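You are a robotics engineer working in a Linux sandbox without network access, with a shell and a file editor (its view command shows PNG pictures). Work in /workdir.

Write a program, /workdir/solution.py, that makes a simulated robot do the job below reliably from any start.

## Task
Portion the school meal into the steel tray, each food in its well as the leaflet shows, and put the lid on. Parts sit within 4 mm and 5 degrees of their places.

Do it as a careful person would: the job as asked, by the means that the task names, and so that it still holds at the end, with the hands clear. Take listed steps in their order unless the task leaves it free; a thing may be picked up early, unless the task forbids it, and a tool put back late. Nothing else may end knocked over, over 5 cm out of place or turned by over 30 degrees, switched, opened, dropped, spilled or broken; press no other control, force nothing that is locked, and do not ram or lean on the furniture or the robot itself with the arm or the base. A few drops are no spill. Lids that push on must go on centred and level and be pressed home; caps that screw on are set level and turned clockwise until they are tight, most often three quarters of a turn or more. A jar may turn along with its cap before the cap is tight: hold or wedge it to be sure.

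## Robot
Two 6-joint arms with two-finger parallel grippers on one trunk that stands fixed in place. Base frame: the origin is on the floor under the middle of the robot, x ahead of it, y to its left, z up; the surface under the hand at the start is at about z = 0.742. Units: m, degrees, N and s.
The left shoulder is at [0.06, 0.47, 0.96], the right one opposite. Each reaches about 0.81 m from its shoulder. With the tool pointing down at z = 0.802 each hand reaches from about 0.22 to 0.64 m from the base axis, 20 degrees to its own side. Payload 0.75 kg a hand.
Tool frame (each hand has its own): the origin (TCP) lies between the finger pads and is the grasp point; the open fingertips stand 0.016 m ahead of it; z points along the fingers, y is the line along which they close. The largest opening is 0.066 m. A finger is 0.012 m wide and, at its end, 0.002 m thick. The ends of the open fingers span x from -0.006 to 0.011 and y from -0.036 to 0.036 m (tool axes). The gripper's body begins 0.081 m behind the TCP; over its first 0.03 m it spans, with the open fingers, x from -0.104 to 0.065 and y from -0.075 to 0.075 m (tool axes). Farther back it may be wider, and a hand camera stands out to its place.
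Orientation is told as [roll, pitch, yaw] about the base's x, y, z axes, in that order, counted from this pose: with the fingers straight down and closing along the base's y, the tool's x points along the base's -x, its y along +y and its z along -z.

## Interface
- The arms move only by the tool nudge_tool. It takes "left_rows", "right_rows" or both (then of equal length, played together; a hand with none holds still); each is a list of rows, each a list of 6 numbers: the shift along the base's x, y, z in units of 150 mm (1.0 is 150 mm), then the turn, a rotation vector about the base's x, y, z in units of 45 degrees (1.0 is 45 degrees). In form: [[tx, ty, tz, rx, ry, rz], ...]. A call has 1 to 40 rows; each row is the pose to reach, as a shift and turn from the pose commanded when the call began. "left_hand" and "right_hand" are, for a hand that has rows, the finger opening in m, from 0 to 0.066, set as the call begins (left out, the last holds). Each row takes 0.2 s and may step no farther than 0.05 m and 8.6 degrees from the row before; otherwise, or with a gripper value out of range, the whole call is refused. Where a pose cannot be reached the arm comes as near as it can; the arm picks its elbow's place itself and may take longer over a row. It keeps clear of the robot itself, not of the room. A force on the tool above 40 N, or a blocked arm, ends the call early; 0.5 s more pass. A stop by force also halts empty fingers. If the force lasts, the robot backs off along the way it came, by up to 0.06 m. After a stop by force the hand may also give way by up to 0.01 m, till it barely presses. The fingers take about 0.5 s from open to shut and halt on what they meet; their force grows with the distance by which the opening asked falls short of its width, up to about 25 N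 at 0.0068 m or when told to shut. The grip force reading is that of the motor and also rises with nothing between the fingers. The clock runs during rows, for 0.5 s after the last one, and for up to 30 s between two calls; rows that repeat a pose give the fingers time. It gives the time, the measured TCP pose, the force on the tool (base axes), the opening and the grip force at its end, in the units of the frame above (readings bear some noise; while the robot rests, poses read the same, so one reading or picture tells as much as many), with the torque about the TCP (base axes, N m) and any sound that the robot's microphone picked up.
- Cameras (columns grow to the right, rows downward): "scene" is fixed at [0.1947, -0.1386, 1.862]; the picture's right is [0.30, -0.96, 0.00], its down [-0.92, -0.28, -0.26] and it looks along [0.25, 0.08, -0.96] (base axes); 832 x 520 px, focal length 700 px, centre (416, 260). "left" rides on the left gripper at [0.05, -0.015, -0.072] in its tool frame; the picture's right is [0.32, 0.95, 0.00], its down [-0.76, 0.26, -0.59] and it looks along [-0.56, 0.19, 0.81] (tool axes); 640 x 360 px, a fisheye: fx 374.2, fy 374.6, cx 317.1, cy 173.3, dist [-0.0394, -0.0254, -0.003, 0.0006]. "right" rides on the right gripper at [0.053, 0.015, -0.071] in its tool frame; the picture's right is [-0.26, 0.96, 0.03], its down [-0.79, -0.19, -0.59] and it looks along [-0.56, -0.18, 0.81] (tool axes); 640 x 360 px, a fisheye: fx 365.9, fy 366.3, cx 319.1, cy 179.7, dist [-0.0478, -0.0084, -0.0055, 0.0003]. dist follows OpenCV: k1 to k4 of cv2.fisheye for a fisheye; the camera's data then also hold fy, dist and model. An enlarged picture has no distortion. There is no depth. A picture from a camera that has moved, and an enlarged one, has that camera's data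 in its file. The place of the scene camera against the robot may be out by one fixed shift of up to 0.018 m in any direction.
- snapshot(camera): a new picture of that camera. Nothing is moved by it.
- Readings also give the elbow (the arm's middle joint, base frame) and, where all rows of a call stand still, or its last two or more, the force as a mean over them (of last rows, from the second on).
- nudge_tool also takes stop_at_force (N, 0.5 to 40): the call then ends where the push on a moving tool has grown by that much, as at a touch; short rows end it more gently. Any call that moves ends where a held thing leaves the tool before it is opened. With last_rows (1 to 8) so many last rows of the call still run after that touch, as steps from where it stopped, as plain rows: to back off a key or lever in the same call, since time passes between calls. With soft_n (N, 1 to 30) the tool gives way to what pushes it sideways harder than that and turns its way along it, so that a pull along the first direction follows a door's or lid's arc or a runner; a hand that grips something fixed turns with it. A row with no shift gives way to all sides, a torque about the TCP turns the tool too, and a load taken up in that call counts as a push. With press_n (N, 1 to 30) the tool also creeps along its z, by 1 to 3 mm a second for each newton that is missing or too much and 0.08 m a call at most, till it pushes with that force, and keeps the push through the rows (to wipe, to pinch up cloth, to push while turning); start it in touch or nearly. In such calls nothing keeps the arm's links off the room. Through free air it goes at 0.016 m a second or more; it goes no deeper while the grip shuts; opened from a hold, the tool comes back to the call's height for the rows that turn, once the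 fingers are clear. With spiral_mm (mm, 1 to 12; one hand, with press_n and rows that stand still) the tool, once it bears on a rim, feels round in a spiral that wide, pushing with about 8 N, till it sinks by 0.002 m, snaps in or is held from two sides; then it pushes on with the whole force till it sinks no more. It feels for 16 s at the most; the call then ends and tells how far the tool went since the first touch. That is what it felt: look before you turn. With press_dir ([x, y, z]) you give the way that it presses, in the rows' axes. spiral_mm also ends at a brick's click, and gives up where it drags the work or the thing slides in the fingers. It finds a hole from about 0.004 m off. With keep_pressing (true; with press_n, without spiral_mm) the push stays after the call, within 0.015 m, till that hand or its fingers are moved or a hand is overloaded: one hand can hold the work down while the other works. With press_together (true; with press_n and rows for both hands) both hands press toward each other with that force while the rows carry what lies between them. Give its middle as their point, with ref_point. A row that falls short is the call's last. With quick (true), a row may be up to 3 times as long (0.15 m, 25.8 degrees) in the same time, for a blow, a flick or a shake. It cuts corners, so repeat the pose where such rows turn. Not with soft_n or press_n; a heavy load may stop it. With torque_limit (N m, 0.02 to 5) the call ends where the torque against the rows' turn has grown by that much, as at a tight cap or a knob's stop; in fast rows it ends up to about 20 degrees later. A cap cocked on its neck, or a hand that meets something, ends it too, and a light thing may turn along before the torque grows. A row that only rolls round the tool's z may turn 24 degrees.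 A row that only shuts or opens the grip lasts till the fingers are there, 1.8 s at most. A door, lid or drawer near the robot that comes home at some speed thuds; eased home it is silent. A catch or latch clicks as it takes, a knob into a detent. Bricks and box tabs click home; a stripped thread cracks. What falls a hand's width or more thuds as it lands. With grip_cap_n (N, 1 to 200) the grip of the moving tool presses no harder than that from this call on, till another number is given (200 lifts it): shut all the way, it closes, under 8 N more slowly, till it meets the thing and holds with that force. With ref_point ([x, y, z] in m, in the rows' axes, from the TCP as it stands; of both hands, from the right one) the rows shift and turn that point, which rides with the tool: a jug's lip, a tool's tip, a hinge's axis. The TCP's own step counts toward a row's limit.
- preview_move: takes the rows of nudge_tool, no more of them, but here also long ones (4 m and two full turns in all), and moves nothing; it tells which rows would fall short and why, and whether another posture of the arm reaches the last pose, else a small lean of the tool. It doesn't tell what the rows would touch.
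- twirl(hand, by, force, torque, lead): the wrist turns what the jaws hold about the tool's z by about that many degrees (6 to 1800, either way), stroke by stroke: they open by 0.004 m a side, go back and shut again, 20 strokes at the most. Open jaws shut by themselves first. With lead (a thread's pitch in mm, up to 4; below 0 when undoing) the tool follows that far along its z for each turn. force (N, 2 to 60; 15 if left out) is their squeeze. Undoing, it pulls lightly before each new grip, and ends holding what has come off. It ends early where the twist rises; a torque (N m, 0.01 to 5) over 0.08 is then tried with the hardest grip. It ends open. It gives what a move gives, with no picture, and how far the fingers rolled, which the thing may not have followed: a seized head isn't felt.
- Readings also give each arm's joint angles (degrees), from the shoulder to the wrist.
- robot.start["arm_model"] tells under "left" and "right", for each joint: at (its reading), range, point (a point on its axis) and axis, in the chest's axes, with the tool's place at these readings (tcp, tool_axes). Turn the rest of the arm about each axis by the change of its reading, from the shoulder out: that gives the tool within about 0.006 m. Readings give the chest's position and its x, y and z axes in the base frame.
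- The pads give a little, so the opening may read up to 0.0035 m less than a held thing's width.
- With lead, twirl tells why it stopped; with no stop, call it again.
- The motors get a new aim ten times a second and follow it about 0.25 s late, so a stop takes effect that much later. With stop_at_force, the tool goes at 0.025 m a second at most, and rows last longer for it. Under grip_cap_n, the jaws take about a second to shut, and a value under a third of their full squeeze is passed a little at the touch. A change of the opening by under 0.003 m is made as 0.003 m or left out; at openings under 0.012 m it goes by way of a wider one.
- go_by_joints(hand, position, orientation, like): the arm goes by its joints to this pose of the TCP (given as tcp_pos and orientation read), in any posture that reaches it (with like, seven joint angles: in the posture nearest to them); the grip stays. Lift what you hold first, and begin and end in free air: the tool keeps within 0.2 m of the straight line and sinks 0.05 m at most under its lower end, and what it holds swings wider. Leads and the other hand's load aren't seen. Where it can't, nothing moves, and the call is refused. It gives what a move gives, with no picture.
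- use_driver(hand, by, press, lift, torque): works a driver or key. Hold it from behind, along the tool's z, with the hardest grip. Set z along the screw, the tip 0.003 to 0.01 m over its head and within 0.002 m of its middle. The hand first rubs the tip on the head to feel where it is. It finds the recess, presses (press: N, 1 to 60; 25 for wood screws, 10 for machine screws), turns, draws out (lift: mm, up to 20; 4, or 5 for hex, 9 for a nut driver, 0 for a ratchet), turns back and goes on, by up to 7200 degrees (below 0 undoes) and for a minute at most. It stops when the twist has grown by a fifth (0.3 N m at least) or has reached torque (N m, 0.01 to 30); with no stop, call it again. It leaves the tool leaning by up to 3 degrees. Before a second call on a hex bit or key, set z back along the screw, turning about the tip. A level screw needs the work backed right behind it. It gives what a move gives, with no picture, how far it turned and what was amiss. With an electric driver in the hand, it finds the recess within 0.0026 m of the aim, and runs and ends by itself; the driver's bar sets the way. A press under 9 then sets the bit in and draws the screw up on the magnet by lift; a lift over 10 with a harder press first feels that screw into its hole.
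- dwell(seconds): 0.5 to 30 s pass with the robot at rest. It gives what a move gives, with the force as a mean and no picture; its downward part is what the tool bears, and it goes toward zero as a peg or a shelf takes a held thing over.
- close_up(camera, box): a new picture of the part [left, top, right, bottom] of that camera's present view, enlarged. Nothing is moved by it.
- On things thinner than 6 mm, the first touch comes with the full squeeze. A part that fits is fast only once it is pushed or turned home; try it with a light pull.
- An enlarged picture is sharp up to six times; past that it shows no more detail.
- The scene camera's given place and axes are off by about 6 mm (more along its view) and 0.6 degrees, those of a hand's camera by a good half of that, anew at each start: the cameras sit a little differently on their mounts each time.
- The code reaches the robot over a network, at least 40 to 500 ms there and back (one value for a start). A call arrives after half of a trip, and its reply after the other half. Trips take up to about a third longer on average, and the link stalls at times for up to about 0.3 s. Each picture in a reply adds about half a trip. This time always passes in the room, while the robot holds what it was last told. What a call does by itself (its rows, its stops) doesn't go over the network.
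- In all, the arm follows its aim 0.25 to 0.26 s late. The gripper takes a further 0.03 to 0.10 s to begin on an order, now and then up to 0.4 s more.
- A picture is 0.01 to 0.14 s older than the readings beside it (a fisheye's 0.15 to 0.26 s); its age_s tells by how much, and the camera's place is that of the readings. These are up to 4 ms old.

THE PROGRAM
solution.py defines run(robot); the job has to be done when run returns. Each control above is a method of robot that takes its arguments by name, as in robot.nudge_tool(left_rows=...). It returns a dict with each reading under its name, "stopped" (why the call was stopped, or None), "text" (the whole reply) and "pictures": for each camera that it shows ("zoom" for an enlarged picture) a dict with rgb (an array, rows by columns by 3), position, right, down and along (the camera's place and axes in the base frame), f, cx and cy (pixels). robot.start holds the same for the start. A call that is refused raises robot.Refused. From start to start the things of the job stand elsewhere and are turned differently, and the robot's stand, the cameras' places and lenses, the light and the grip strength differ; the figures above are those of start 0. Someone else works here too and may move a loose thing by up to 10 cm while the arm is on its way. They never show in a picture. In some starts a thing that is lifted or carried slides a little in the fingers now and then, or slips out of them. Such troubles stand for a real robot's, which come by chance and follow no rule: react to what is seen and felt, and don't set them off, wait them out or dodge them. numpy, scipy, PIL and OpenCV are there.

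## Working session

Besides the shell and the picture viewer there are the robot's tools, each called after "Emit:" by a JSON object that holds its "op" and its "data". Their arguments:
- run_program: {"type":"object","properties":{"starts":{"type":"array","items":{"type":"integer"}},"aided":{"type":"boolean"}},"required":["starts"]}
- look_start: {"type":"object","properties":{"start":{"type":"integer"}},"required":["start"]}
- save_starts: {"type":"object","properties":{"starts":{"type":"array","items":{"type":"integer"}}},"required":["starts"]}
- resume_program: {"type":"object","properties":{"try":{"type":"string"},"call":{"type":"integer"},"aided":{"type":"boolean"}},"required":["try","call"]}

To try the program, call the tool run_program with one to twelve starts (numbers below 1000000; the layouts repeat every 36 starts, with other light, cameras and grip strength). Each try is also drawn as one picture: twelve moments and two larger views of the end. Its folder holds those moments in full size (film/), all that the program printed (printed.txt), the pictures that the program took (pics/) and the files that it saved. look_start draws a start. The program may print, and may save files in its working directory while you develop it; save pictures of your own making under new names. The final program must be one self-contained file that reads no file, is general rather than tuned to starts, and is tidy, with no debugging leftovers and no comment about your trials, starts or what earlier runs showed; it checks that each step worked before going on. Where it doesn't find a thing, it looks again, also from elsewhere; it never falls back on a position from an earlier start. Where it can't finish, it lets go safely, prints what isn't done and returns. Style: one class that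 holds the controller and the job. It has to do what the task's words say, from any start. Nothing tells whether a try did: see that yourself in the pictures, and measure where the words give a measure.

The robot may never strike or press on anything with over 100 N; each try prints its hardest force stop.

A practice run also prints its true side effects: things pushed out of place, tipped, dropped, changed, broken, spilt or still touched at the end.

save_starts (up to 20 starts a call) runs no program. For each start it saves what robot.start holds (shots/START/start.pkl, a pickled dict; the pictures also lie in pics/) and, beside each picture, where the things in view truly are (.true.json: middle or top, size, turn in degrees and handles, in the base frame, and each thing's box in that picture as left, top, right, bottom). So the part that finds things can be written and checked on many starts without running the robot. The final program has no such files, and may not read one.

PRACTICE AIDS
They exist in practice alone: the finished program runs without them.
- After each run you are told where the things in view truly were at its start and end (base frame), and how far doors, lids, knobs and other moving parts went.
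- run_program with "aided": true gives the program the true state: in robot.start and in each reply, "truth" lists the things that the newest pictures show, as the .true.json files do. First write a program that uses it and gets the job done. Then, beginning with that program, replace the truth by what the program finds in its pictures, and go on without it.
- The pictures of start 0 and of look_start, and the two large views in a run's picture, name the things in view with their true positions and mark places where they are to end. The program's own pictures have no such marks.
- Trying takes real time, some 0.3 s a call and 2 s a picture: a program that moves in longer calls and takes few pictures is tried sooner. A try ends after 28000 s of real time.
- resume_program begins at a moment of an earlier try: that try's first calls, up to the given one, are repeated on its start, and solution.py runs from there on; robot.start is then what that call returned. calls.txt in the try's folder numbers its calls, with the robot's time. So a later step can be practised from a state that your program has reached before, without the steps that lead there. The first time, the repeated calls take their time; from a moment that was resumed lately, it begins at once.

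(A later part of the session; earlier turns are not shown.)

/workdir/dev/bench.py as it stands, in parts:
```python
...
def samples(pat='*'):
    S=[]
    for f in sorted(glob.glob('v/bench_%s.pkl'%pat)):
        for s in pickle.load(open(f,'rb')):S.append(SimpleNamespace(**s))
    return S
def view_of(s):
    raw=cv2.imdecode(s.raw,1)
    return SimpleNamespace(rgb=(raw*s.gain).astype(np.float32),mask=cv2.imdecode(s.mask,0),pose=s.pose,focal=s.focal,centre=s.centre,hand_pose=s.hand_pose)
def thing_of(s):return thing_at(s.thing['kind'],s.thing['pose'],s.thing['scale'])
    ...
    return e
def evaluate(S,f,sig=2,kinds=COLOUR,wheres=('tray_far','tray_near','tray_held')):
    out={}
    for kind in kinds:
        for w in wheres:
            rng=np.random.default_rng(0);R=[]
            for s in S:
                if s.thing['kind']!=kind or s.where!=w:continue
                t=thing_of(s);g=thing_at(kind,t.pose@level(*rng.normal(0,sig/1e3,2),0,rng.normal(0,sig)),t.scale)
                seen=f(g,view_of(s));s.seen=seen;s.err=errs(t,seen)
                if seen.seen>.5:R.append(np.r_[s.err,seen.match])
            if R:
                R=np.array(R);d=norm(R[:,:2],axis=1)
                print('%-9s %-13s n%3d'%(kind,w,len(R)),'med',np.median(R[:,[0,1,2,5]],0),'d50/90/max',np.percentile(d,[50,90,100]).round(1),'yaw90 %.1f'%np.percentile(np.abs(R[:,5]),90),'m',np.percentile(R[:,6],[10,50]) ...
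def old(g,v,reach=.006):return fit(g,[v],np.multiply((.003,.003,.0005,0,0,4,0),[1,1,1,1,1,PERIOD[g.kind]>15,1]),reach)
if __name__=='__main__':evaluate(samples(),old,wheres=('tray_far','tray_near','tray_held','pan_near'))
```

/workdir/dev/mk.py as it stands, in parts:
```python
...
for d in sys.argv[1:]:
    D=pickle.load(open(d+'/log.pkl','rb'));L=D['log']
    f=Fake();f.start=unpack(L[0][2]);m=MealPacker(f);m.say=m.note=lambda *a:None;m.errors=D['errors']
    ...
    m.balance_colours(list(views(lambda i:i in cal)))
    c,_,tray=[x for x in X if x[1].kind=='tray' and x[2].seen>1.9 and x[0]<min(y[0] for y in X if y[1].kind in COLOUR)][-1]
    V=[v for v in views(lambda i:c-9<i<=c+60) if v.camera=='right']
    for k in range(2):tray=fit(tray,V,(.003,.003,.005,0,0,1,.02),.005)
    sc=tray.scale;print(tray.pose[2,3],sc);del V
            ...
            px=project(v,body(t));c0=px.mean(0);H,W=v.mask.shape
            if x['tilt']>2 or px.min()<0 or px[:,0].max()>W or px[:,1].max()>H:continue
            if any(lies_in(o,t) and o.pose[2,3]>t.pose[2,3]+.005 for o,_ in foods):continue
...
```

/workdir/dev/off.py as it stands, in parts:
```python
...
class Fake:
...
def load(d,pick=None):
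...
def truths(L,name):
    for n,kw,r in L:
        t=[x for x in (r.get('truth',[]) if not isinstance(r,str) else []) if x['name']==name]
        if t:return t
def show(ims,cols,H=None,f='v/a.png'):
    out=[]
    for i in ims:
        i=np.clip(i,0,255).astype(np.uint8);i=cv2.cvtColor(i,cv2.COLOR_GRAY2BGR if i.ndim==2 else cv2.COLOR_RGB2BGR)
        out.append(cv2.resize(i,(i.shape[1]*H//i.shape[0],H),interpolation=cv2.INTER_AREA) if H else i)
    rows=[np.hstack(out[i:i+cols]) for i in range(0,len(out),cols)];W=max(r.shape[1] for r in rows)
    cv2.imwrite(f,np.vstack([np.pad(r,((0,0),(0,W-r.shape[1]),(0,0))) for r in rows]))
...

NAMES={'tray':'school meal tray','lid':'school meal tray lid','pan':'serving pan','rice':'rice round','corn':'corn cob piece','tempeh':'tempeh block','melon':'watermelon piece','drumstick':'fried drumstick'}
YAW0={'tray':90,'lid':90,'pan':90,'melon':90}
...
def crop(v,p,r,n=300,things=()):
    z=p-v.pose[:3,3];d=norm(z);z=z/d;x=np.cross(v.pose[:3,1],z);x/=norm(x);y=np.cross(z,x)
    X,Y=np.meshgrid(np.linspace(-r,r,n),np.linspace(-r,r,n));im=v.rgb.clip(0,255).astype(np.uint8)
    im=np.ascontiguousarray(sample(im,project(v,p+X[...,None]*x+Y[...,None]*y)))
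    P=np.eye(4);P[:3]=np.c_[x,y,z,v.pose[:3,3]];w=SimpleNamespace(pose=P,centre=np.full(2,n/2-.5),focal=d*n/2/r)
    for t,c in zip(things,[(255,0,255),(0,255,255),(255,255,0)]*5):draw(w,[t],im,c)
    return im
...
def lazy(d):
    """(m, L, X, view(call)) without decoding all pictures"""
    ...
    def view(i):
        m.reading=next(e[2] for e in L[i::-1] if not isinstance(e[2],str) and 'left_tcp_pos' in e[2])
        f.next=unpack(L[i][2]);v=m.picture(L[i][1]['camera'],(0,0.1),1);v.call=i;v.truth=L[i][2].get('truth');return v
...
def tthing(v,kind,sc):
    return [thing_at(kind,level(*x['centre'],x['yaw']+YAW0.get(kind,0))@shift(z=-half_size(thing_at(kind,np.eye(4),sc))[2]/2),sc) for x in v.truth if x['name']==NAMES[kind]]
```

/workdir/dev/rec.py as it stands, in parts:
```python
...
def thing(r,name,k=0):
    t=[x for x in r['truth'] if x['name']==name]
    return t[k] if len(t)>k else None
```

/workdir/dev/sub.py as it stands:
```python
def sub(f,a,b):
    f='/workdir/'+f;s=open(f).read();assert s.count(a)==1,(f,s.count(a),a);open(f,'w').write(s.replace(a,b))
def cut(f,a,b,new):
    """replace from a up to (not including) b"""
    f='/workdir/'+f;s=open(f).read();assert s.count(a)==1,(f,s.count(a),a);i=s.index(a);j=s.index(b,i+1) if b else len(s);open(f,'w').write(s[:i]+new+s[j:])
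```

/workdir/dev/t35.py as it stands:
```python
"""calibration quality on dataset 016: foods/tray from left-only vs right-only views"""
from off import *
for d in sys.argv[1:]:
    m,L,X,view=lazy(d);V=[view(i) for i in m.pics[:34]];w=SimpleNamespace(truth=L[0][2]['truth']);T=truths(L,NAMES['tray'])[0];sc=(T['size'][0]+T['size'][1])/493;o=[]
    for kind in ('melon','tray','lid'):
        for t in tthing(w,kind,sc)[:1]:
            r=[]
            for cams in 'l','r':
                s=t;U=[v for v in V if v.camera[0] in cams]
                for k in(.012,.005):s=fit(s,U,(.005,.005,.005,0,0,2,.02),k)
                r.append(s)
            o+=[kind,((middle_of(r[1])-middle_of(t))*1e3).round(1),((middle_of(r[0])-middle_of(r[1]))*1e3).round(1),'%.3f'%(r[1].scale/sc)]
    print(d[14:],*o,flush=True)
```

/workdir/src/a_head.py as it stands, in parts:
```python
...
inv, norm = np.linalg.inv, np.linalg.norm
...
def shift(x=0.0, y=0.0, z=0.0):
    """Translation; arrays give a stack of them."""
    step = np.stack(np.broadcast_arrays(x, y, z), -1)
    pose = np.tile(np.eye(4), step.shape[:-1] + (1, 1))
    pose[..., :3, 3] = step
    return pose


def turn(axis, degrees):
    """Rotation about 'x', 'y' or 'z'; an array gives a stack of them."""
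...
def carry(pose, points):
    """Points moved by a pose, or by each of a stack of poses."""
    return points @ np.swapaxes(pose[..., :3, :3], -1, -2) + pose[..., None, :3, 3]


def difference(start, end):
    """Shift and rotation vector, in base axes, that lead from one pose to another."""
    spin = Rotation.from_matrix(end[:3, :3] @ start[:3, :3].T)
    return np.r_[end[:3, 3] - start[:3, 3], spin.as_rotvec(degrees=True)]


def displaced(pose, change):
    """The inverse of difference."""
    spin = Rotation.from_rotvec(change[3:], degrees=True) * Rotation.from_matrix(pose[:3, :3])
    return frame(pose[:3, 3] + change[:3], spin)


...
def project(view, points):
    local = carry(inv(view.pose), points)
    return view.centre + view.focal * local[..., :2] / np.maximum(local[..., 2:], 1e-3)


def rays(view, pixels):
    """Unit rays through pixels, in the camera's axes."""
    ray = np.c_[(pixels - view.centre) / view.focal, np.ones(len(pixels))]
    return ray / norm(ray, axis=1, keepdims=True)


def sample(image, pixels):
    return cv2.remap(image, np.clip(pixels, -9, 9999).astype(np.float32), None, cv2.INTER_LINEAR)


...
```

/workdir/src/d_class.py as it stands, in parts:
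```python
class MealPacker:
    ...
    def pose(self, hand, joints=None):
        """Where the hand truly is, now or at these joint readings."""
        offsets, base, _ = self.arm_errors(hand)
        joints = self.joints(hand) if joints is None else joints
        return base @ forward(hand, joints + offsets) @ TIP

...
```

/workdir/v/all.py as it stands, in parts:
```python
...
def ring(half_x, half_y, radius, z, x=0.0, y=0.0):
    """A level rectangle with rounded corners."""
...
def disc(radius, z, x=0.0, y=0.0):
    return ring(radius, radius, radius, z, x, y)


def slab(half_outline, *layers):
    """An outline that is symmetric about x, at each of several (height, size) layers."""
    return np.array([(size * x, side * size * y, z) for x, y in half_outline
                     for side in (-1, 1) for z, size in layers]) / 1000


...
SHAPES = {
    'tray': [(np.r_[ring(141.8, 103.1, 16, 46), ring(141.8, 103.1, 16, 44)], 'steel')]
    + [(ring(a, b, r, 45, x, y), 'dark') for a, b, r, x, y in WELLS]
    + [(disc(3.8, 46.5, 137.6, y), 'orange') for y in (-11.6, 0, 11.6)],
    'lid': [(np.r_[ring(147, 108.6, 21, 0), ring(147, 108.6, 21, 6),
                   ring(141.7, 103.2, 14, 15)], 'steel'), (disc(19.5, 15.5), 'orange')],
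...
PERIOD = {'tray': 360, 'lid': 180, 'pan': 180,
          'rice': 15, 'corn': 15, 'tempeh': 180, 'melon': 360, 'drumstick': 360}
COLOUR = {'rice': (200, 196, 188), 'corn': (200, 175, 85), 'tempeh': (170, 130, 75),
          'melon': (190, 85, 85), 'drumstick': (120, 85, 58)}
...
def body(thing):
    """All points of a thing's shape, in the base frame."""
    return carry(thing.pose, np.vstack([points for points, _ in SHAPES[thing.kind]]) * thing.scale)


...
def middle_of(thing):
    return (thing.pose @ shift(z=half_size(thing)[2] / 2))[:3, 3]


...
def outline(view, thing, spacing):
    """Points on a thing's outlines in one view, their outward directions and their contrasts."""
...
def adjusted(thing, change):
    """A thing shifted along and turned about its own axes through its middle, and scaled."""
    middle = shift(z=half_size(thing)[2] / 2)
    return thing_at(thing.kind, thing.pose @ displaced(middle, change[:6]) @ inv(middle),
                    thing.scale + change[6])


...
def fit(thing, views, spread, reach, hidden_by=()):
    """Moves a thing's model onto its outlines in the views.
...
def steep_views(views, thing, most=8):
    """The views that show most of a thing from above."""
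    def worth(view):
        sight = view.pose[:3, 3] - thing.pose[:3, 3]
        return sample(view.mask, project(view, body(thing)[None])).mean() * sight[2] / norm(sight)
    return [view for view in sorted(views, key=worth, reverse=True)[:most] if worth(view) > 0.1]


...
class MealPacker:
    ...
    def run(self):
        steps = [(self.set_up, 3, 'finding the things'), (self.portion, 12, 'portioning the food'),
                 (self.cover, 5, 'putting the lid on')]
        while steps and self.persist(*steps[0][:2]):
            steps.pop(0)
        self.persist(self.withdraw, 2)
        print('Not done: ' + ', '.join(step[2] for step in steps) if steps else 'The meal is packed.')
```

```bash
cd /workdir/dev; sed -i 's#/493#/.493#' t35.py; (head -6 /tmp/l | OMP_NUM_THREADS=1 xargs python t35.py > /tmp/o1 2>&1 & tail -6 /tmp/l | OMP_NUM_THREADS=1 xargs python t35.py > /tmp/o2 2>&1; wait); cat /tmp/o1 /tmp/o2 | sed 's/  */ /g; s/\[ /[/g'
```

```text
43 melon [-5.9 2.4 -6.8] [-0.8 -1.1 1.4] 1.003 tray [-6.3 1.4 -8. ] [0.3 -0.1 1.2] 0.999 lid [-7.5 0.2 -7. ] [0.2 1.5 2.7] 1.002
47 melon [3.8 -2.7 -2.7] [-0.2 -0.2 0.8] 1.001 tray [3.7 -2.4 -4. ] [0.3 1.4 0.2] 0.997 lid [3.1 -3. -5.1] [-0.9 2.4 1.1] 0.998
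51 melon [3.4 1.3 -1.3] [0.1 -1.4 0.3] 1.013 tray [4.5 -0.3 -3.8] [0.2 0.3 1.2] 1.000 lid [3.2 -2. -2.9] [1.2 1.9 0.9] 0.997
52 melon [0.2 -4.1 1.2] [-0.2 0.8 -0.4] 0.982 tray [-2.8 -3.3 0.2] [0.8 0.3 -0.8] 1.002 lid [-3.9 -2.8 1.1] [1.1 -1.4 0. ] 1.001
53 melon [-3.3 -0. -0.2] [1.6 0.1 -1.2] 0.964 tray [-1.5 0. -1.5] [-0.4 1.8 0.2] 0.996 lid [-1.3 -0.4 -0.3] [0. -0.7 -0.4] 0.995
58 melon [-3.6 5.9 0.3] [0.4 -0.8 0.1] 1.010 tray [-1.1 5.5 -0.8] [0.7 -0.1 -0.2] 1.001 lid [0.7 5.8 -1.5] [-0.6 1.5 2.3] 1.003
61 melon [4.8 -2. -3.4] [-3. -0.3 0.8] 0.956 tray [0.1 -1.7 -5. ] [-0. -1. 1.5] 1.001 lid [-1.5 -2.6 -3.2] [-0.7 -0.5 0.4] 1.001
62 melon [3.2 -1.9 -5.7] [-2.3 -2.2 1.5] 0.982 tray [-3.5 -1.7 -6.8] [0.9 -1.5 0.8] 0.999 lid [-6.7 -2.7 -5.1] [1. -0.6 0.7] 0.998
65 melon [-7.9 9.7 -3.6] [0.7 0.3 -0.8] 0.988 tray [-2.3 9.3 -4.5] [-0.3 -0.2 -0.7] 1.000 lid [0.6 9.2 -4.1] [-1.8 1. 1.5] 0.997
68 melon [3.1 1. 0.1] [-0.5 1.1 0.1] 0.983 tray [4. 2.1 -0.8] [-0.6 0.2 1.7] 0.999 lid [4.5 1.7 0.4] [-0.8 0.6 1.2] 1.000
74 melon [2.1 4.9 -1. ] [-1.1 -0.5 1.7] 0.995 tray [6.1 5.4 -1.4] [-1.4 -0.2 1.8] 1.003 lid [7.2 5.8 2.5] [-0.2 0.6 -0.5] 0.993
86 melon [0.1 1.9 -0.5] [-0.1 -0.5 -0.5] 0.999 tray [0.5 1.8 -1.3] [0.1 -1.8 -1.2] 1.004 lid [0.3 2.2 0.5] [0.1 0.7 0.5] 0.998
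```

```bash
cd /workdir/dev; python - <<'E'
from off import *
for n in (51,53,61,62,43):
    L=pickle.load(open('runs/016_start%d/log.pkl'%n,'rb'))['log']
    print(n,*[k+str([int(1000*a) for a in x['size']]).replace(' ','') for k in ('tray','melon','rice','corn','tempeh','drumstick') for x in truths(L,NAMES[k])[:2]])
E
```

```text
51 tray[216,296,46] melon[49,62,24] rice[46,46,38] rice[46,46,38] corn[49,47,36] tempeh[64,40,17] tempeh[64,40,17] drumstick[71,48,31]
53 tray[210,287,45] melon[48,60,23] rice[45,45,37] rice[45,45,37] corn[48,45,35] tempeh[62,39,16] tempeh[62,39,16] drumstick[69,46,30]
61 tray[205,281,44] melon[47,58,23] rice[44,44,36] rice[44,44,36] corn[47,44,34] tempeh[61,38,16] tempeh[61,38,16] drumstick[67,45,29]
62 tray[210,288,45] melon[48,60,23] rice[45,45,37] rice[45,45,37] corn[48,45,35] tempeh[62,39,17] tempeh[62,39,17] drumstick[69,46,30]
43 tray[211,289,45] melon[48,60,23] rice[45,45,37] rice[45,45,37] corn[48,45,35] tempeh[63,39,17] tempeh[63,39,17] drumstick[69,47,30]
```

```bash
cd /workdir/dev; python - <<'E'
from sub import *
cut('dev/mk.py',"    D=pickle.load","    c,_,tray=","""    m,L,X,view=lazy(d);D=None
    def views(sel):return (view(i) for i in m.pics if sel(i))
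""")
sub('dev/mk.py',"for k in range(2):tray=fit(tray,V,(.003,.003,.005,0,0,1,.02),.005)","for k in (.01,.005,.004):tray=fit(tray,V,(.003,.003,.005,0,0,1,.02),k)")
E
for r in 022_start4 022_start15 022_start11; do python mk.py runs/$r 2>&1 | tail -3; done; cat > t36.py <<'E'
from bench import *
S=samples();rng=np.random.default_rng(int(sys.argv[1]));ims=[]
for kind in sys.argv[3:]:
    g=[s for s in S if s.thing['kind']==kind and s.where in sys.argv[2].split(',')]
    for i in rng.permutation(len(g))[:6]:
        v=view_of(g[i]);v.rgb=255*(v.rgb/255)**.7;ims.append(crop(v,middle_of(thing_of(g[i])),.043,230))
show(ims,6)
E
python t36.py 0 tray_far,tray_near rice corn tempeh drumstick
```

```text
0.7421516847674592 1.001882694159477
yaw 0.19883766632072972 -0.0004993990964322625
runs/022_start4 639 246 [-2.68 -0.12 -2.55]
0.7415188856960633 1.0346550398365562
yaw -0.11804742176740779 0.0007337238417497449
runs/022_start15 1533 309 [ 2.89 -1.21 -2.43]
0.7413146730610464 0.9954562720920072
yaw -0.1664799264466727 0.0003119137630525626
runs/022_start11 627 147 [ 3.33 -1.32 -3.54]
```

View /workdir/v/a.png

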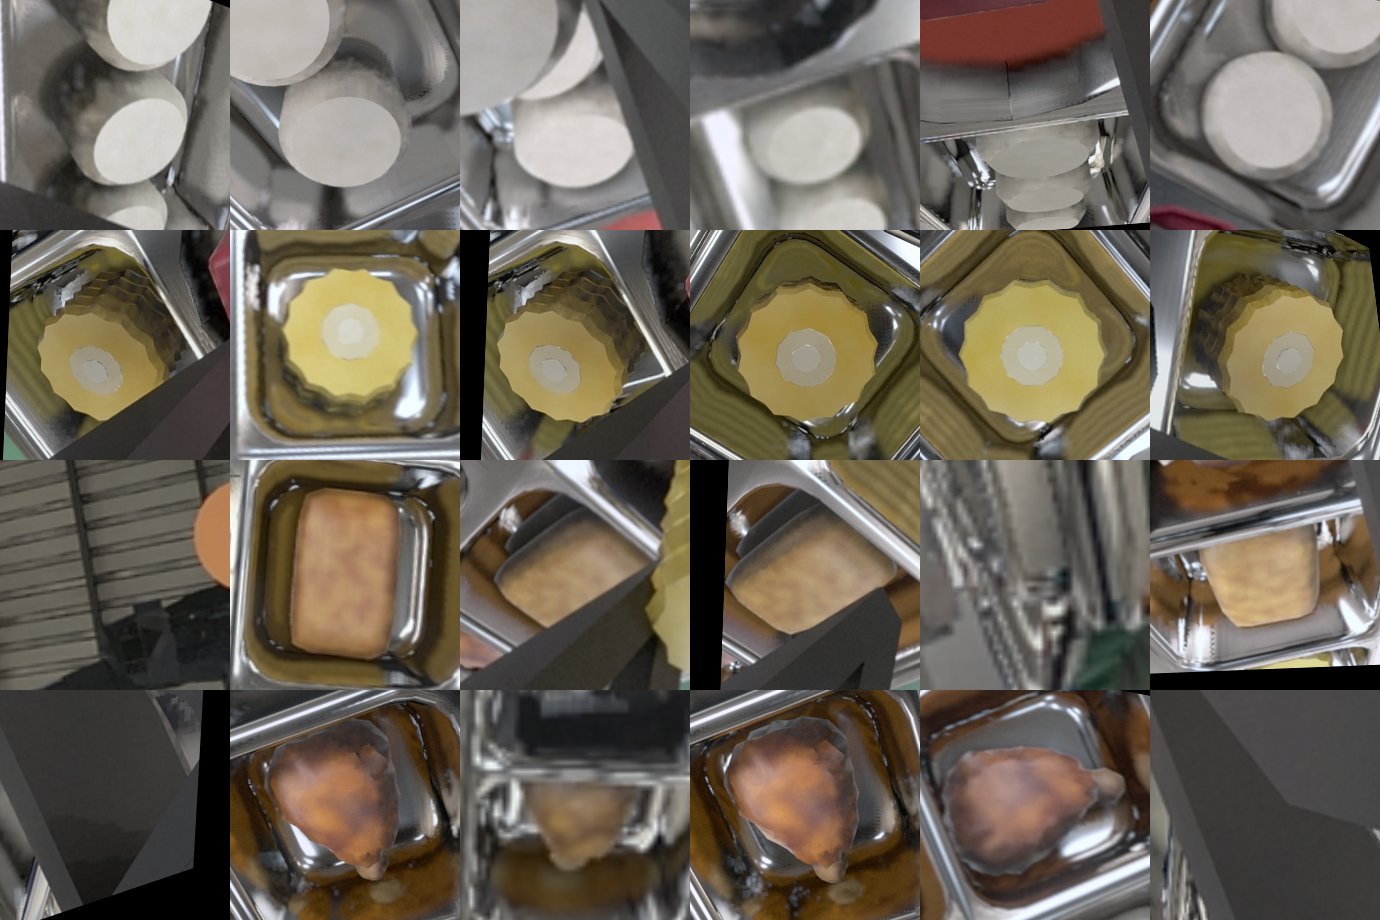

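```bash
cd /workdir/dev; python - <<'E'
from sub import *
sub('dev/bench.py',"for s in pickle.load(open(f,'rb')):S.append(SimpleNamespace(**s))","""for s in pickle.load(open(f,'rb')):
            d=s['pose'][:3,3]-s['thing']['pose'][:3,3]
            if (d[2]/norm(d)>.85 or 'held' in s['where']) and not(s['run']=='022_start4' and s['call']>895):S.append(SimpleNamespace(**s))""")
sub('dev/mk.py',"            if x['tilt']>2 or","            dd=v.pose[:3,3]-t.pose[:3,3]\n            if dd[2]/norm(dd)<.85 and norm(carry(inv(v.hand_pose),middle_of(t)[None]))>.03:continue\n            if x['tilt']>2 or")
sub('dev/mk.py',"[:10]]","[:14]]")
E
for r in 022_start4 022_start15 022_start11; do python mk.py runs/$r 2>&1 | tail -1; done; python bench.py | grep pan_near; cat > t37.py <<'E'
from bench import *
import off
P=dict(k=12,chroma=1.5,gain=1,blur=1.2)
def edge_profiles(view, thing, spread, offsets):
    points, outward, weights = outline(view, thing, 0.003)
    placed = [carry(t.pose, points * t.scale) for t in [thing] + [adjusted(thing, 0.01 * change) for change in np.diag(spread)]]
    pixels = project(view, np.array(placed))
    pixel_size = (norm(rays(view, pixels[0] + outward) - rays(view, pixels[0]), axis=1) * norm(placed[0] - view.pose[:3, 3], axis=1))
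    slopes = 100 * np.sum((pixels[1:] - pixels[0]) * outward, 2).T * pixel_size[:, None]
    taps = pixels[0][:, None] + outward[:, None] * (offsets / pixel_size[:, None])[..., None]
    along=(outward[:,::-1]*[1,-1]/pixel_size[:,None])[:,None]
    logs=np.log(np.mean([sample(view.rgb,taps+along*a) for a in np.linspace(-1,1,5)*.001],0)+P['k'])
    logs=logs*P['chroma']+logs.mean(2,keepdims=True)*(.577-P['chroma'])
    blur = max(P['blur'], 0.6 * np.median(pixel_size) / (offsets[1] - offsets[0]))
    edges = P['gain']*2.5 * blur * norm(ndimage.gaussian_filter1d(logs, blur, 1,order=1, mode='nearest'),axis=2)
    if P.get('hp'):edges=edges-P['hp']*ndimage.gaussian_filter1d(edges,4*blur,mode='nearest')
    clear = ndimage.minimum_filter1d(sample(view.mask, taps), int(4 * blur) + 1)
    visible = clear[:, len(offsets) // 2] > 0
    return (edges * clear)[visible], slopes[visible], pixel_size[visible], [visible.mean()]
off.edge_profiles=edge_profiles
if __name__=='__main__':
    S=samples();P.update(eval('dict(%s)'%sys.argv[1]));evaluate(S,old,wheres=('tray_far','tray_near','tray_held','pan_near'))
E
python t37.py ''
```

```text
runs/022_start4 365 235 [-2.68 -0.12 -2.55]
runs/022_start15 938 334 [ 2.89 -1.21 -2.43]
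runs/022_start11 369 180 [ 3.33 -1.32 -3.54]
rice      pan_near      n 13 med [ 0.76 -0.04  0.24  0.  ] d50/90/max [1.2 2.  2.2] yaw90 0.0 m [0.63 0.74]
corn      pan_near      n  7 med [-0.09  0.22  0.    0.  ] d50/90/max [0.7 1.4 1.5] yaw90 0.0 m [0.87 0.96]
tempeh    pan_near      n  6 med [ 0.39 -0.01  0.51  0.62] d50/90/max [0.6 1.  1.1] yaw90 0.8 m [0.98 0.98]
melon     pan_near      n  6 med [-0.12 -0.06  0.84 -0.11] d50/90/max [0.6 0.8 0.9] yaw90 0.4 m [0.98 1.  ]
drumstick pan_near      n  7 med [ 0.83  0.48 -0.01 -0.57] d50/90/max [0.9 1.5 1.7] yaw90 1.1 m [0.75 0.84]
rice      tray_far      n 38 med [ 0.3  -0.06  0.13  0.  ] d50/90/max [0.6 1.1 1.2] yaw90 0.0 m [0.83 0.95]
rice      tray_near     n 26 med [0.4  0.08 0.32 0.  ] d50/90/max [0.7 1.8 2.4] yaw90 0.0 m [0.81 0.87]
rice      tray_held     n 28 med [0.44 0.2  0.06 0.  ] d50/90/max [0.8 1.8 2.5] yaw90 0.0 m [0.79 0.93]
rice      pan_near      n 13 med [0.15 0.55 0.41 0.  ] d50/90/max [1.  1.3 1.4] yaw90 0.0 m [0.72 0.89]
corn      tray_far      n 41 med [ 0.56 -0.35  0.01  0.  ] d50/90/max [1.1 1.8 2.6] yaw90 0.0 m [0.92 0.96]
corn      tray_near     n 18 med [ 0.01 -0.15 -0.05  0.  ] d50/90/max [1.1 2.  2. ] yaw90 0.0 m [0.93 0.97]
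corn      tray_held     n 14 med [ 0.14 -0.66 -0.17  0.  ] d50/90/max [1.  1.3 4.6] yaw90 0.0 m [0.89 0.93]
corn      pan_near      n  7 med [0.03 0.3  0.09 0.  ] d50/90/max [0.7 1.4 1.6] yaw90 0.0 m [0.92 0.98]
tempeh    tray_far      n 21 med [0.61 0.51 0.17 0.14] d50/90/max [0.9 1.6 1.9] yaw90 0.9 m [0.92 0.96]
tempeh    tray_near     n  8 med [0.09 0.36 0.39 0.59] d50/90/max [0.4 0.9 0.9] yaw90 1.1 m [0.98 1.  ]
tempeh    tray_held     n  4 med [ 0.73 -0.15  0.07  0.82] d50/90/max [0.9 1.1 1.2] yaw90 1.2 m [0.98 0.98]
tempeh    pan_near      n  6 med [0.36 0.01 0.82 0.78] d50/90/max [0.6 1.  1.1] yaw90 0.9 m [0.97 0.98]
melon     tray_far      n 25 med [-0.29  0.29  0.19  0.08] d50/90/max [0.7 1.2 4.2] yaw90 0.7 m [0.89 0.94]
melon     tray_near     n 26 med [-0.26 -0.53  0.15 -0.2 ] d50/90/max [1.2 4.  4.7] yaw90 0.9 m [0.89 0.95]
melon     tray_held     n 25 med [ 3.31 -0.42 -0.01  0.84] d50/90/max [3.3 4.7 5.1] yaw90 2.5 m [0.87 0.93]
melon     pan_near      n  6 med [-0.25 -0.16  1.04 -0.12] d50/90/max [0.7 0.9 1.1] yaw90 0.8 m [1. 1.]
drumstick tray_far      n 38 med [ 0.32  1.35  0.02 -0.48] d50/90/max [1.5 2.2 2.5] yaw90 4.5 m [0.89 0.94]
drumstick tray_near     n 41 med [0.37 0.52 0.04 0.17] d50/90/max [1.  2.3 3.3] yaw90 5.1 m [0.88 0.92]
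drumstick tray_held     n 41 med [ 0.7   0.53  0.04 -0.9 ] d50/90/max [1.4 2.4 5.1] yaw90 4.4 m [0.85 0.93]
drumstick pan_near      n  7 med [ 0.45  0.5   0.02 -0.91] d50/90/max [0.7 1.2 1.3] yaw90 1.4 m [0.84 0.87]
```

```bash
cd /workdir/dev; cat > t38.py <<'E'
from t37 import *
S=samples();ims=[]
for kind in('melon','drumstick'):
  for run in('022_start4','022_start15','022_start11'):
    g=[s for s in S if s.thing['kind']==kind and s.run==run and ('near' in s.where or 'held' in s.where) and not s.where.startswith('tray_h')]
    el=lambda s:(s.pose[2,3]-s.thing['pose'][2,3])/norm(s.pose[:3,3]-s.thing['pose'][:3,3])
    g.sort(key=el)
    for s in g[:1]+g[-1:]:
        v=view_of(s);t=old(thing_of(s),v);v.rgb=255*(v.rgb/255)**.7;ims.append(crop(v,middle_of(t),.04,330,[t]))
show(ims[:4]+ims[-4:],4)
E
python t38.py; cat shapefit2.py | head -30
```

```text
from off import *
import off
from scipy.optimize import least_squares
MODELS={'drumstick':(lambda p:[slab(list(zip((10-p[0],-20,-12,-2,8,20,p[8]),p[1:8])),(0,p[9]),(p[10],1),(p[11],1),(30,p[12]))-(.01,0,0),slab([(-10,p[13]),(3,p[13]),(p[0]-28,p[14])],(p[15]-6,.5),(p[15]-2.5,1),(p[15]+2.5,1),(p[15]+6,.5))+(.028,p[16]/1000,0)],[34.4,8,16,21,23,21,15,7,32,.8,9,21,.8,6.5,3,14,0.01])}
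DATA=[]
for d in sorted(glob.glob('runs/016*')):
    m,V,L=load(d);big={t['kind']:SimpleNamespace(**t) for t in pickle.load(open(d+'/big.pkl','rb'))}
    tt=truths(L,NAMES['tray'])[0];G=big['tray'].pose@inv(true_pose('tray',tt));s=tt['size'][1]/.285
    for v in V:del v.rgb
    things=[thing_at(k,G@true_pose(k,t),s) for k in MODELS for t in truths(L,NAMES[k])[:1]]
    DATA.append((m,[(t,steep_views(V[25:],t,3)+steep_views(V[4:24],t,6 if t.kind in big else 10)) for t in things]))
for it in range(3):
    OBS={k:[] for k in MODELS}
    for m,items in DATA:
        for n,(t,vs) in enumerate(items):
            vs=[m.develop(v) for v in vs]
            t=fit(t,vs,(.005,.005,.003,0,0,3,0.01*(t.kind=='pan')),0.004 if it else 0.008);items[n]=(t,vs);rows=[]
            full=SHAPES[t.kind]
            for v in vs:
                pts,out,w=outline(v,t,0.004);P=carry(t.pose,pts*t.scale);px=project(v,P)
                ps=norm(rays(v,px+out)-rays(v,px),axis=1)*norm(P-v.pose[:3,3],axis=1);o=np.linspace(-.004,.004,41)
                taps=px[:,None]+out[:,None]*(o/ps[:,None])[...,None];c=sample(v.rgb,taps);pr=(c*w[:,None]).sum(2)/(c.mean((1,2))[:,None]+25)
                e=-7*ndimage.gaussian_filter1d(pr,2.8,order=1,mode='nearest');k=e.argmax(1);ok=(e.max(1)>.05)&(sample(v.mask,taps).min(1)>0)&(abs(k-20)<15)
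                q=taps[np.arange(len(k)),k];E=inv(t.pose)@v.pose
                nn=np.cross(rays(v,q),rays(v,q+out[:,::-1]*[1,-1]));nn*=np.sign((nn*(rays(v,q+out)-rays(v,q))).sum(1))[:,None]/norm(nn,axis=1)[:,None];nn=nn@E[:3,:3].T
                part=np.argmin([abs((nn@p.T).max(1)-(nn*pts).sum(1))+1e-2*np.min(norm(pts[:,None]-p,axis=2),1) for p,_ in full],0)
                rows.append(np.c_[nn,nn@E[:3,3]/t.scale,part,pts,ps][ok])
            OBS[t.kind].append((np.vstack(rows),t.match))
            for v in vs:del v.rgb
    for k,(f,p0) in MODELS.items():
```

View /workdir/v/a.png

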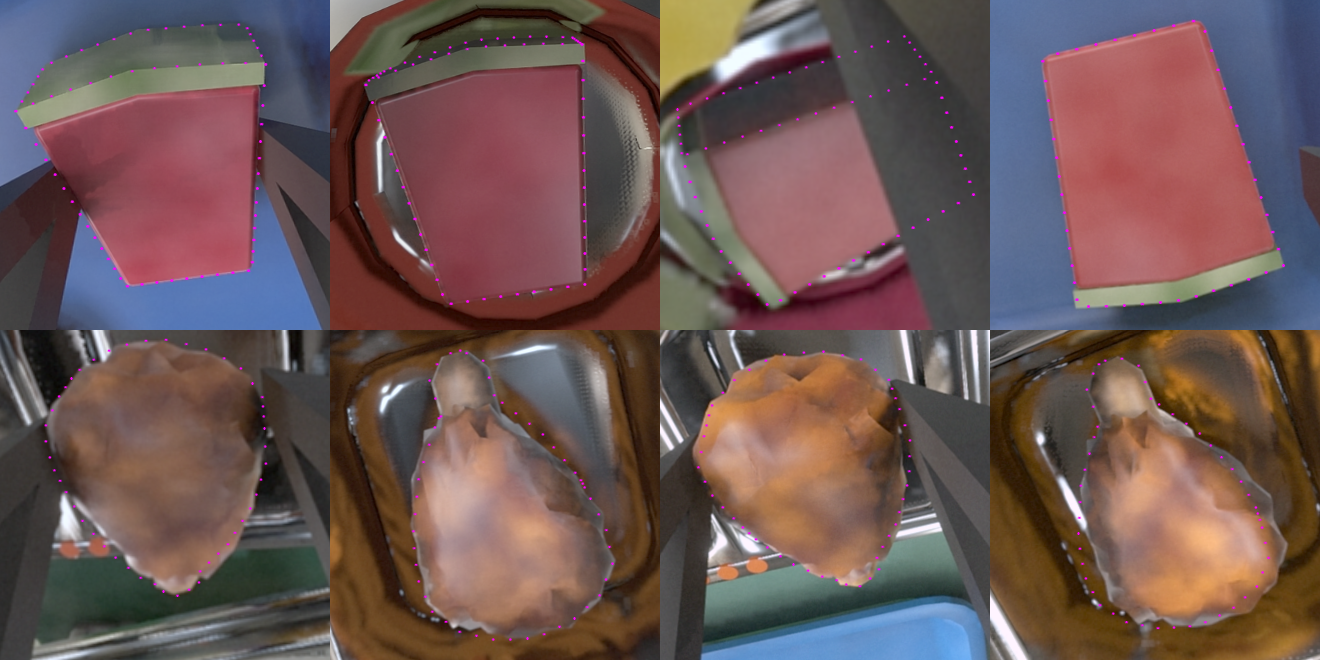

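```bash
cd /workdir/dev
cat > mk2.py <<'E'
"""bench samples from the 016 dataset (left hand over the pan)"""
from off import *
out=[]
for d in sorted(glob.glob('runs/016*')):
    m,L,X,view=lazy(d);V=[view(i) for i in m.pics[4:34] if L[i][1]['camera']!='scene'];T=truths(L,NAMES['tray'])[0];sc=(T['size'][0]+T['size'][1])/.493
    w=SimpleNamespace(truth=sum([truths(L,NAMES[k]) for k in COLOUR],[]));F=[t for k in COLOUR for t in tthing(w,k,sc)];U=[v for v in V if v.camera=='left'];A,B=[],[]
    for t in F:
        if t.kind in('rice','tempeh','corn'):
            s=t
            for k in(.012,.005):s=fit(s,steep_views(U,t,6),(.005,.005,.005,0,0,2*(t.kind=='tempeh'),0),k)
            A.append(t.pose[:3,3]);B.append(s.pose[:3,3])
    A,B=np.array(A),np.array(B);a,b=A-A.mean(0),B-B.mean(0);yaw=np.degrees(np.sum(a[:,0]*b[:,1]-a[:,1]*b[:,0])/np.sum(a[:,:2]**2));G=shift(*B.mean(0))@turn('z',yaw)@shift(*-A.mean(0))
    print(d,(B-carry(G,A)).std(0)*1e3)
    for t in {t.kind:t for t in F}.values():
        t.pose=G@t.pose
        for v in steep_views(U,t,5):
            px=project(v,body(t));c0=px.mean(0);H,W=v.mask.shape
            if px.min()<0 or px[:,0].max()>W or px[:,1].max()>H or np.abs(px-c0).max()<22:continue
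            r=int(np.abs(px-c0).max()*1.9)+8;x0,y0=np.maximum(c0.astype(int)-r,0);sl=np.s_[y0:int(c0[1])+r,x0:int(c0[0])+r]
            out.append(dict(run=d[5:],call=v.call,where='pan_far',thing=dict(kind=t.kind,pose=t.pose,scale=sc),raw=cv2.imencode('.png',v.raw[sl])[1],mask=cv2.imencode('.png',v.mask[sl])[1],gain=m.gain[v.camera],pose=v.pose,focal=v.focal,centre=v.centre-[x0,y0],hand_pose=v.hand_pose,camera=v.camera))
pickle.dump(out,open('v/bench_016.pkl','wb'));print(len(out))
E
python mk2.py | tail -4
cat > shapefit3.py <<'E'
from t37 import *
from scipy.optimize import least_squares
def ovals(z,*sections):
    a=np.radians(np.arange(0,360,22.5))
    return np.vstack([np.c_[0*a+x,y+w*np.cos(a),z+h*np.sin(a)] for x,y,w,h in sections])/1000
XS=(-31.5,-27,-20,-12,-3,9,21)
MODELS={'drumstick':(lambda p:[ovals(p[0],(p[1],p[2],4,3),*[(x,*p[3+3*i:6+3*i]) for i,x in enumerate(XS)]),ovals(p[24],(18,p[25],p[26],p[27]),(28,p[25],p[26],p[27]),(31.5,p[25],p[28],p[28]),(p[29],p[25],1.5,1.5))],[15,-34,0,0,11,8,0,17,12,0,22,14.5,0,22.5,15,0,20.5,14,0,15,10,0,7,5,14,1,6.3,6,4.5,33.7]),
'melon':(lambda p:[slab([(p[0],0),(p[1],p[2]),(p[3],p[4])],(0,1),(p[5],1)),slab([(p[0],0),(p[1],p[2]),(p[3],p[4])],(p[5],1)),slab([(p[6],0),(p[7],p[8]),(p[3],p[4])],(p[5],1))],[-29.3,-26,23.5,29.1,16.7,22.5,-25,-21.7,22.5]),
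'rice':(lambda p:[np.r_[disc(p[0],0),disc(p[1],p[2]),disc(p[3],p[4])],disc(p[3],p[4])],[21.9,22.7,28.6,17.2,37]),
'corn':(lambda p:[np.r_[disc(p[0],0),disc(p[1],p[2])],disc(p[3],p[2]),disc(p[4],p[5])],[22.5,23.5,35,23,9.5,35]),
'tempeh':(lambda p:[np.r_[ring(p[0],p[1],p[2],0),ring(p[3],p[4],p[5],8-p[6]),ring(p[3],p[4],p[5],8+p[6]),ring(p[0],p[1],p[2],p[7])]],[26.3,14.9,8,30.6,19.2,10,2,16])}
S=samples()
for kind in sys.argv[1:]:
    f,p0=MODELS[kind];p=np.array(p0,float);g=[s for s in S if s.thing['kind']==kind and s.where!='tray_held']
    for it in range(3):
        SHAPES[kind]=full=[(a,'warm') for a in f(p)];rows=[]
        for s in g:
            v=view_of(s);t0=thing_of(s);t=fit(t0,[v],(.0004,.0004,.0002,0,0,.2*(PERIOD[kind]>15),0),.0025)
            if t.seen<.6:continue
            t.pose=displaced(t0.pose,difference(t0.pose,t.pose)*(.5 if it else 0))
            pts,out,w=outline(v,t,0.004);Q=carry(t.pose,pts*t.scale);px=project(v,Q);ps=norm(rays(v,px+out)-rays(v,px),axis=1)*norm(Q-v.pose[:3,3],axis=1);o=np.linspace(-.003,.003,49)
            if np.median(ps)>.0011:continue
            taps=px[:,None]+out[:,None]*(o/ps[:,None])[...,None];e=norm(ndimage.gaussian_filter1d(np.log(sample(v.rgb,taps)+12),2,1,order=1,mode='nearest'),axis=2)*np.exp(-(o/.0025)**2/2);k=e.argmax(1)
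            ok=(e.max(1)>.01)&(sample(v.mask,taps).min(1)>0)&(abs(k-24)<20);q=taps[np.arange(len(k)),k];E=inv(t.pose)@v.pose
            nn=np.cross(rays(v,q),rays(v,q+out[:,::-1]*[1,-1]));nn*=np.sign((nn*(rays(v,q+out)-rays(v,q))).sum(1))[:,None]/norm(nn,axis=1)[:,None];nn=nn@E[:3,:3].T
            part=np.argmin([abs((nn@a.T).max(1)-(nn*pts).sum(1))+1e-2*np.min(norm(pts[:,None]-a,axis=2),1) for a,_ in full],0)
            rows.append(np.c_[nn,nn@E[:3,3]/t.scale,part,0*part+(s.run[:3]=='016')][ok])
        O=np.vstack(rows);part=O[:,4].astype(int)
        def res(p):
            H=np.array([(O[:,:3]@a.T).max(1) for a in f(p)]);return np.r_[(H[part,np.arange(len(O))]-O[:,3])*1e3*(1+O[:,5]),(p-p0)*.5]
        r0=res(p);r=least_squares(res,p,loss='cauchy',f_scale=.7);p=r.x
        print(kind,len(rows),int(O[:,5].sum()),len(O),'%.2f -> %.2f'%(np.median(np.abs(r0)),np.median(np.abs(r.fun))),'016: %.2f'%np.median(np.abs(r.fun[:len(O)][O[:,5]>0])/2))
    print(p.round(1).tolist())
E
(OMP_NUM_THREADS=1 python shapefit3.py drumstick > /tmp/o1 2>&1 & OMP_NUM_THREADS=1 python shapefit3.py melon rice corn tempeh >/tmp/o2 2>&1; wait); cat /tmp/o1 /tmp/o2
```

```text
runs/016_start68 [0.22 0.42 2.56]
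runs/016_start74 [0.21 0.3  0.88]
runs/016_start86 [0.32 0.34 1.62]
215
drumstick 170 1303 7178 0.99 -> 0.64 016: 0.55
drumstick 171 1424 7715 0.72 -> 0.58 016: 0.51
drumstick 170 1402 7940 0.63 -> 0.54 016: 0.54
[15.2, -33.5, -2.0, -0.3, 11.7, 8.7, -0.2, 18.8, 15.6, -0.6, 22.6, 20.7, -0.0, 22.7, 26.0, 0.4, 20.3, 21.7, 2.3, 14.8, 18.7, 2.3, 7.7, 9.1, 14.6, 1.0, 6.9, 7.9, 5.5, 35.3]
melon 128 3892 17132 0.67 -> 0.57 016: 0.48
melon 128 3930 17294 0.48 -> 0.45 016: 0.37
melon 128 3929 17261 0.47 -> 0.43 016: 0.36
[-30.5, -26.3, 23.3, 29.1, 17.0, 22.7, -25.2, -22.3, 22.0]
rice 176 2015 10813 0.60 -> 0.48 016: 0.34
rice 176 2071 11036 0.38 -> 0.38 016: 0.30
rice 176 2075 11015 0.38 -> 0.40 016: 0.31
[21.6, 23.0, 29.8, 17.6, 37.9]
corn 127 3242 11818 0.77 -> 0.74 016: 0.60
corn 127 3276 11980 0.70 -> 0.66 016: 0.53
corn 127 3273 11969 0.69 -> 0.66 016: 0.52
[22.6, 23.9, 33.8, 23.6, 10.0, 35.9]
tempeh 145 1601 6341 0.60 -> 0.50 016: 0.33
tempeh 144 1583 6327 0.47 -> 0.42 016: 0.29
tempeh 144 1585 6342 0.48 -> 0.47 016: 0.26
[29.2, 17.5, 7.8, 31.0, 19.6, 10.4, 1.6, 12.9]
```

```bash
cd /workdir/dev; python - <<'E'
from sub import *
sub('dev/shapefit3.py',"return np.vstack([np.c_[0*a+x,y+w*np.cos(a),z+h*np.sin(a)] for x,y,w,h in sections])/1000","u=np.c_[np.cos(a),np.sin(a)];u/=norm(u,EX,axis=1)[:,None]\n    return np.vstack([np.c_[0*a+x,y+w*u[:,0],z+min(h,15.3)*u[:,1]] for x,y,w,h in sections])/1000")
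sub('dev/shapefit3.py',"XS=(","EX=float(os.environ.get('EX',3))\nXS=(")
E
(EX=2.6 OMP_NUM_THREADS=1 python shapefit3.py drumstick > /tmp/o1 2>&1 & EX=3.4 OMP_NUM_THREADS=1 python shapefit3.py drumstick >/tmp/o2 2>&1; wait); cat /tmp/o1 /tmp/o2
```

```text
drumstick 170 1330 7483 0.90 -> 0.60 016: 0.59
drumstick 171 1438 7790 0.63 -> 0.56 016: 0.53
drumstick 171 1430 7700 0.62 -> 0.55 016: 0.54
[15.6, -33.7, -1.5, -0.3, 12.3, 5.2, -2.3, 15.5, 15.1, 0.1, 22.9, 14.6, -0.9, 22.1, 15.4, -3.9, 15.9, 6.3, 2.3, 15.3, 13.6, 0.8, 6.3, 1.6, 14.4, 1.0, 6.8, 6.7, 5.2, 35.3]
drumstick 171 1407 7748 0.84 -> 0.60 016: 0.54
drumstick 171 1443 7836 0.63 -> 0.56 016: 0.50
drumstick 171 1473 8084 0.61 -> 0.55 016: 0.51
[15.3, -33.6, -1.0, -1.1, 11.6, 6.6, -0.4, 17.8, 13.3, 0.3, 22.4, 13.9, -0.5, 22.4, 15.3, 0.1, 20.3, -15.0, 2.4, 14.8, 15.7, 1.8, 7.1, 4.2, 14.2, 0.9, 6.8, 5.6, 5.2, 35.2]
```

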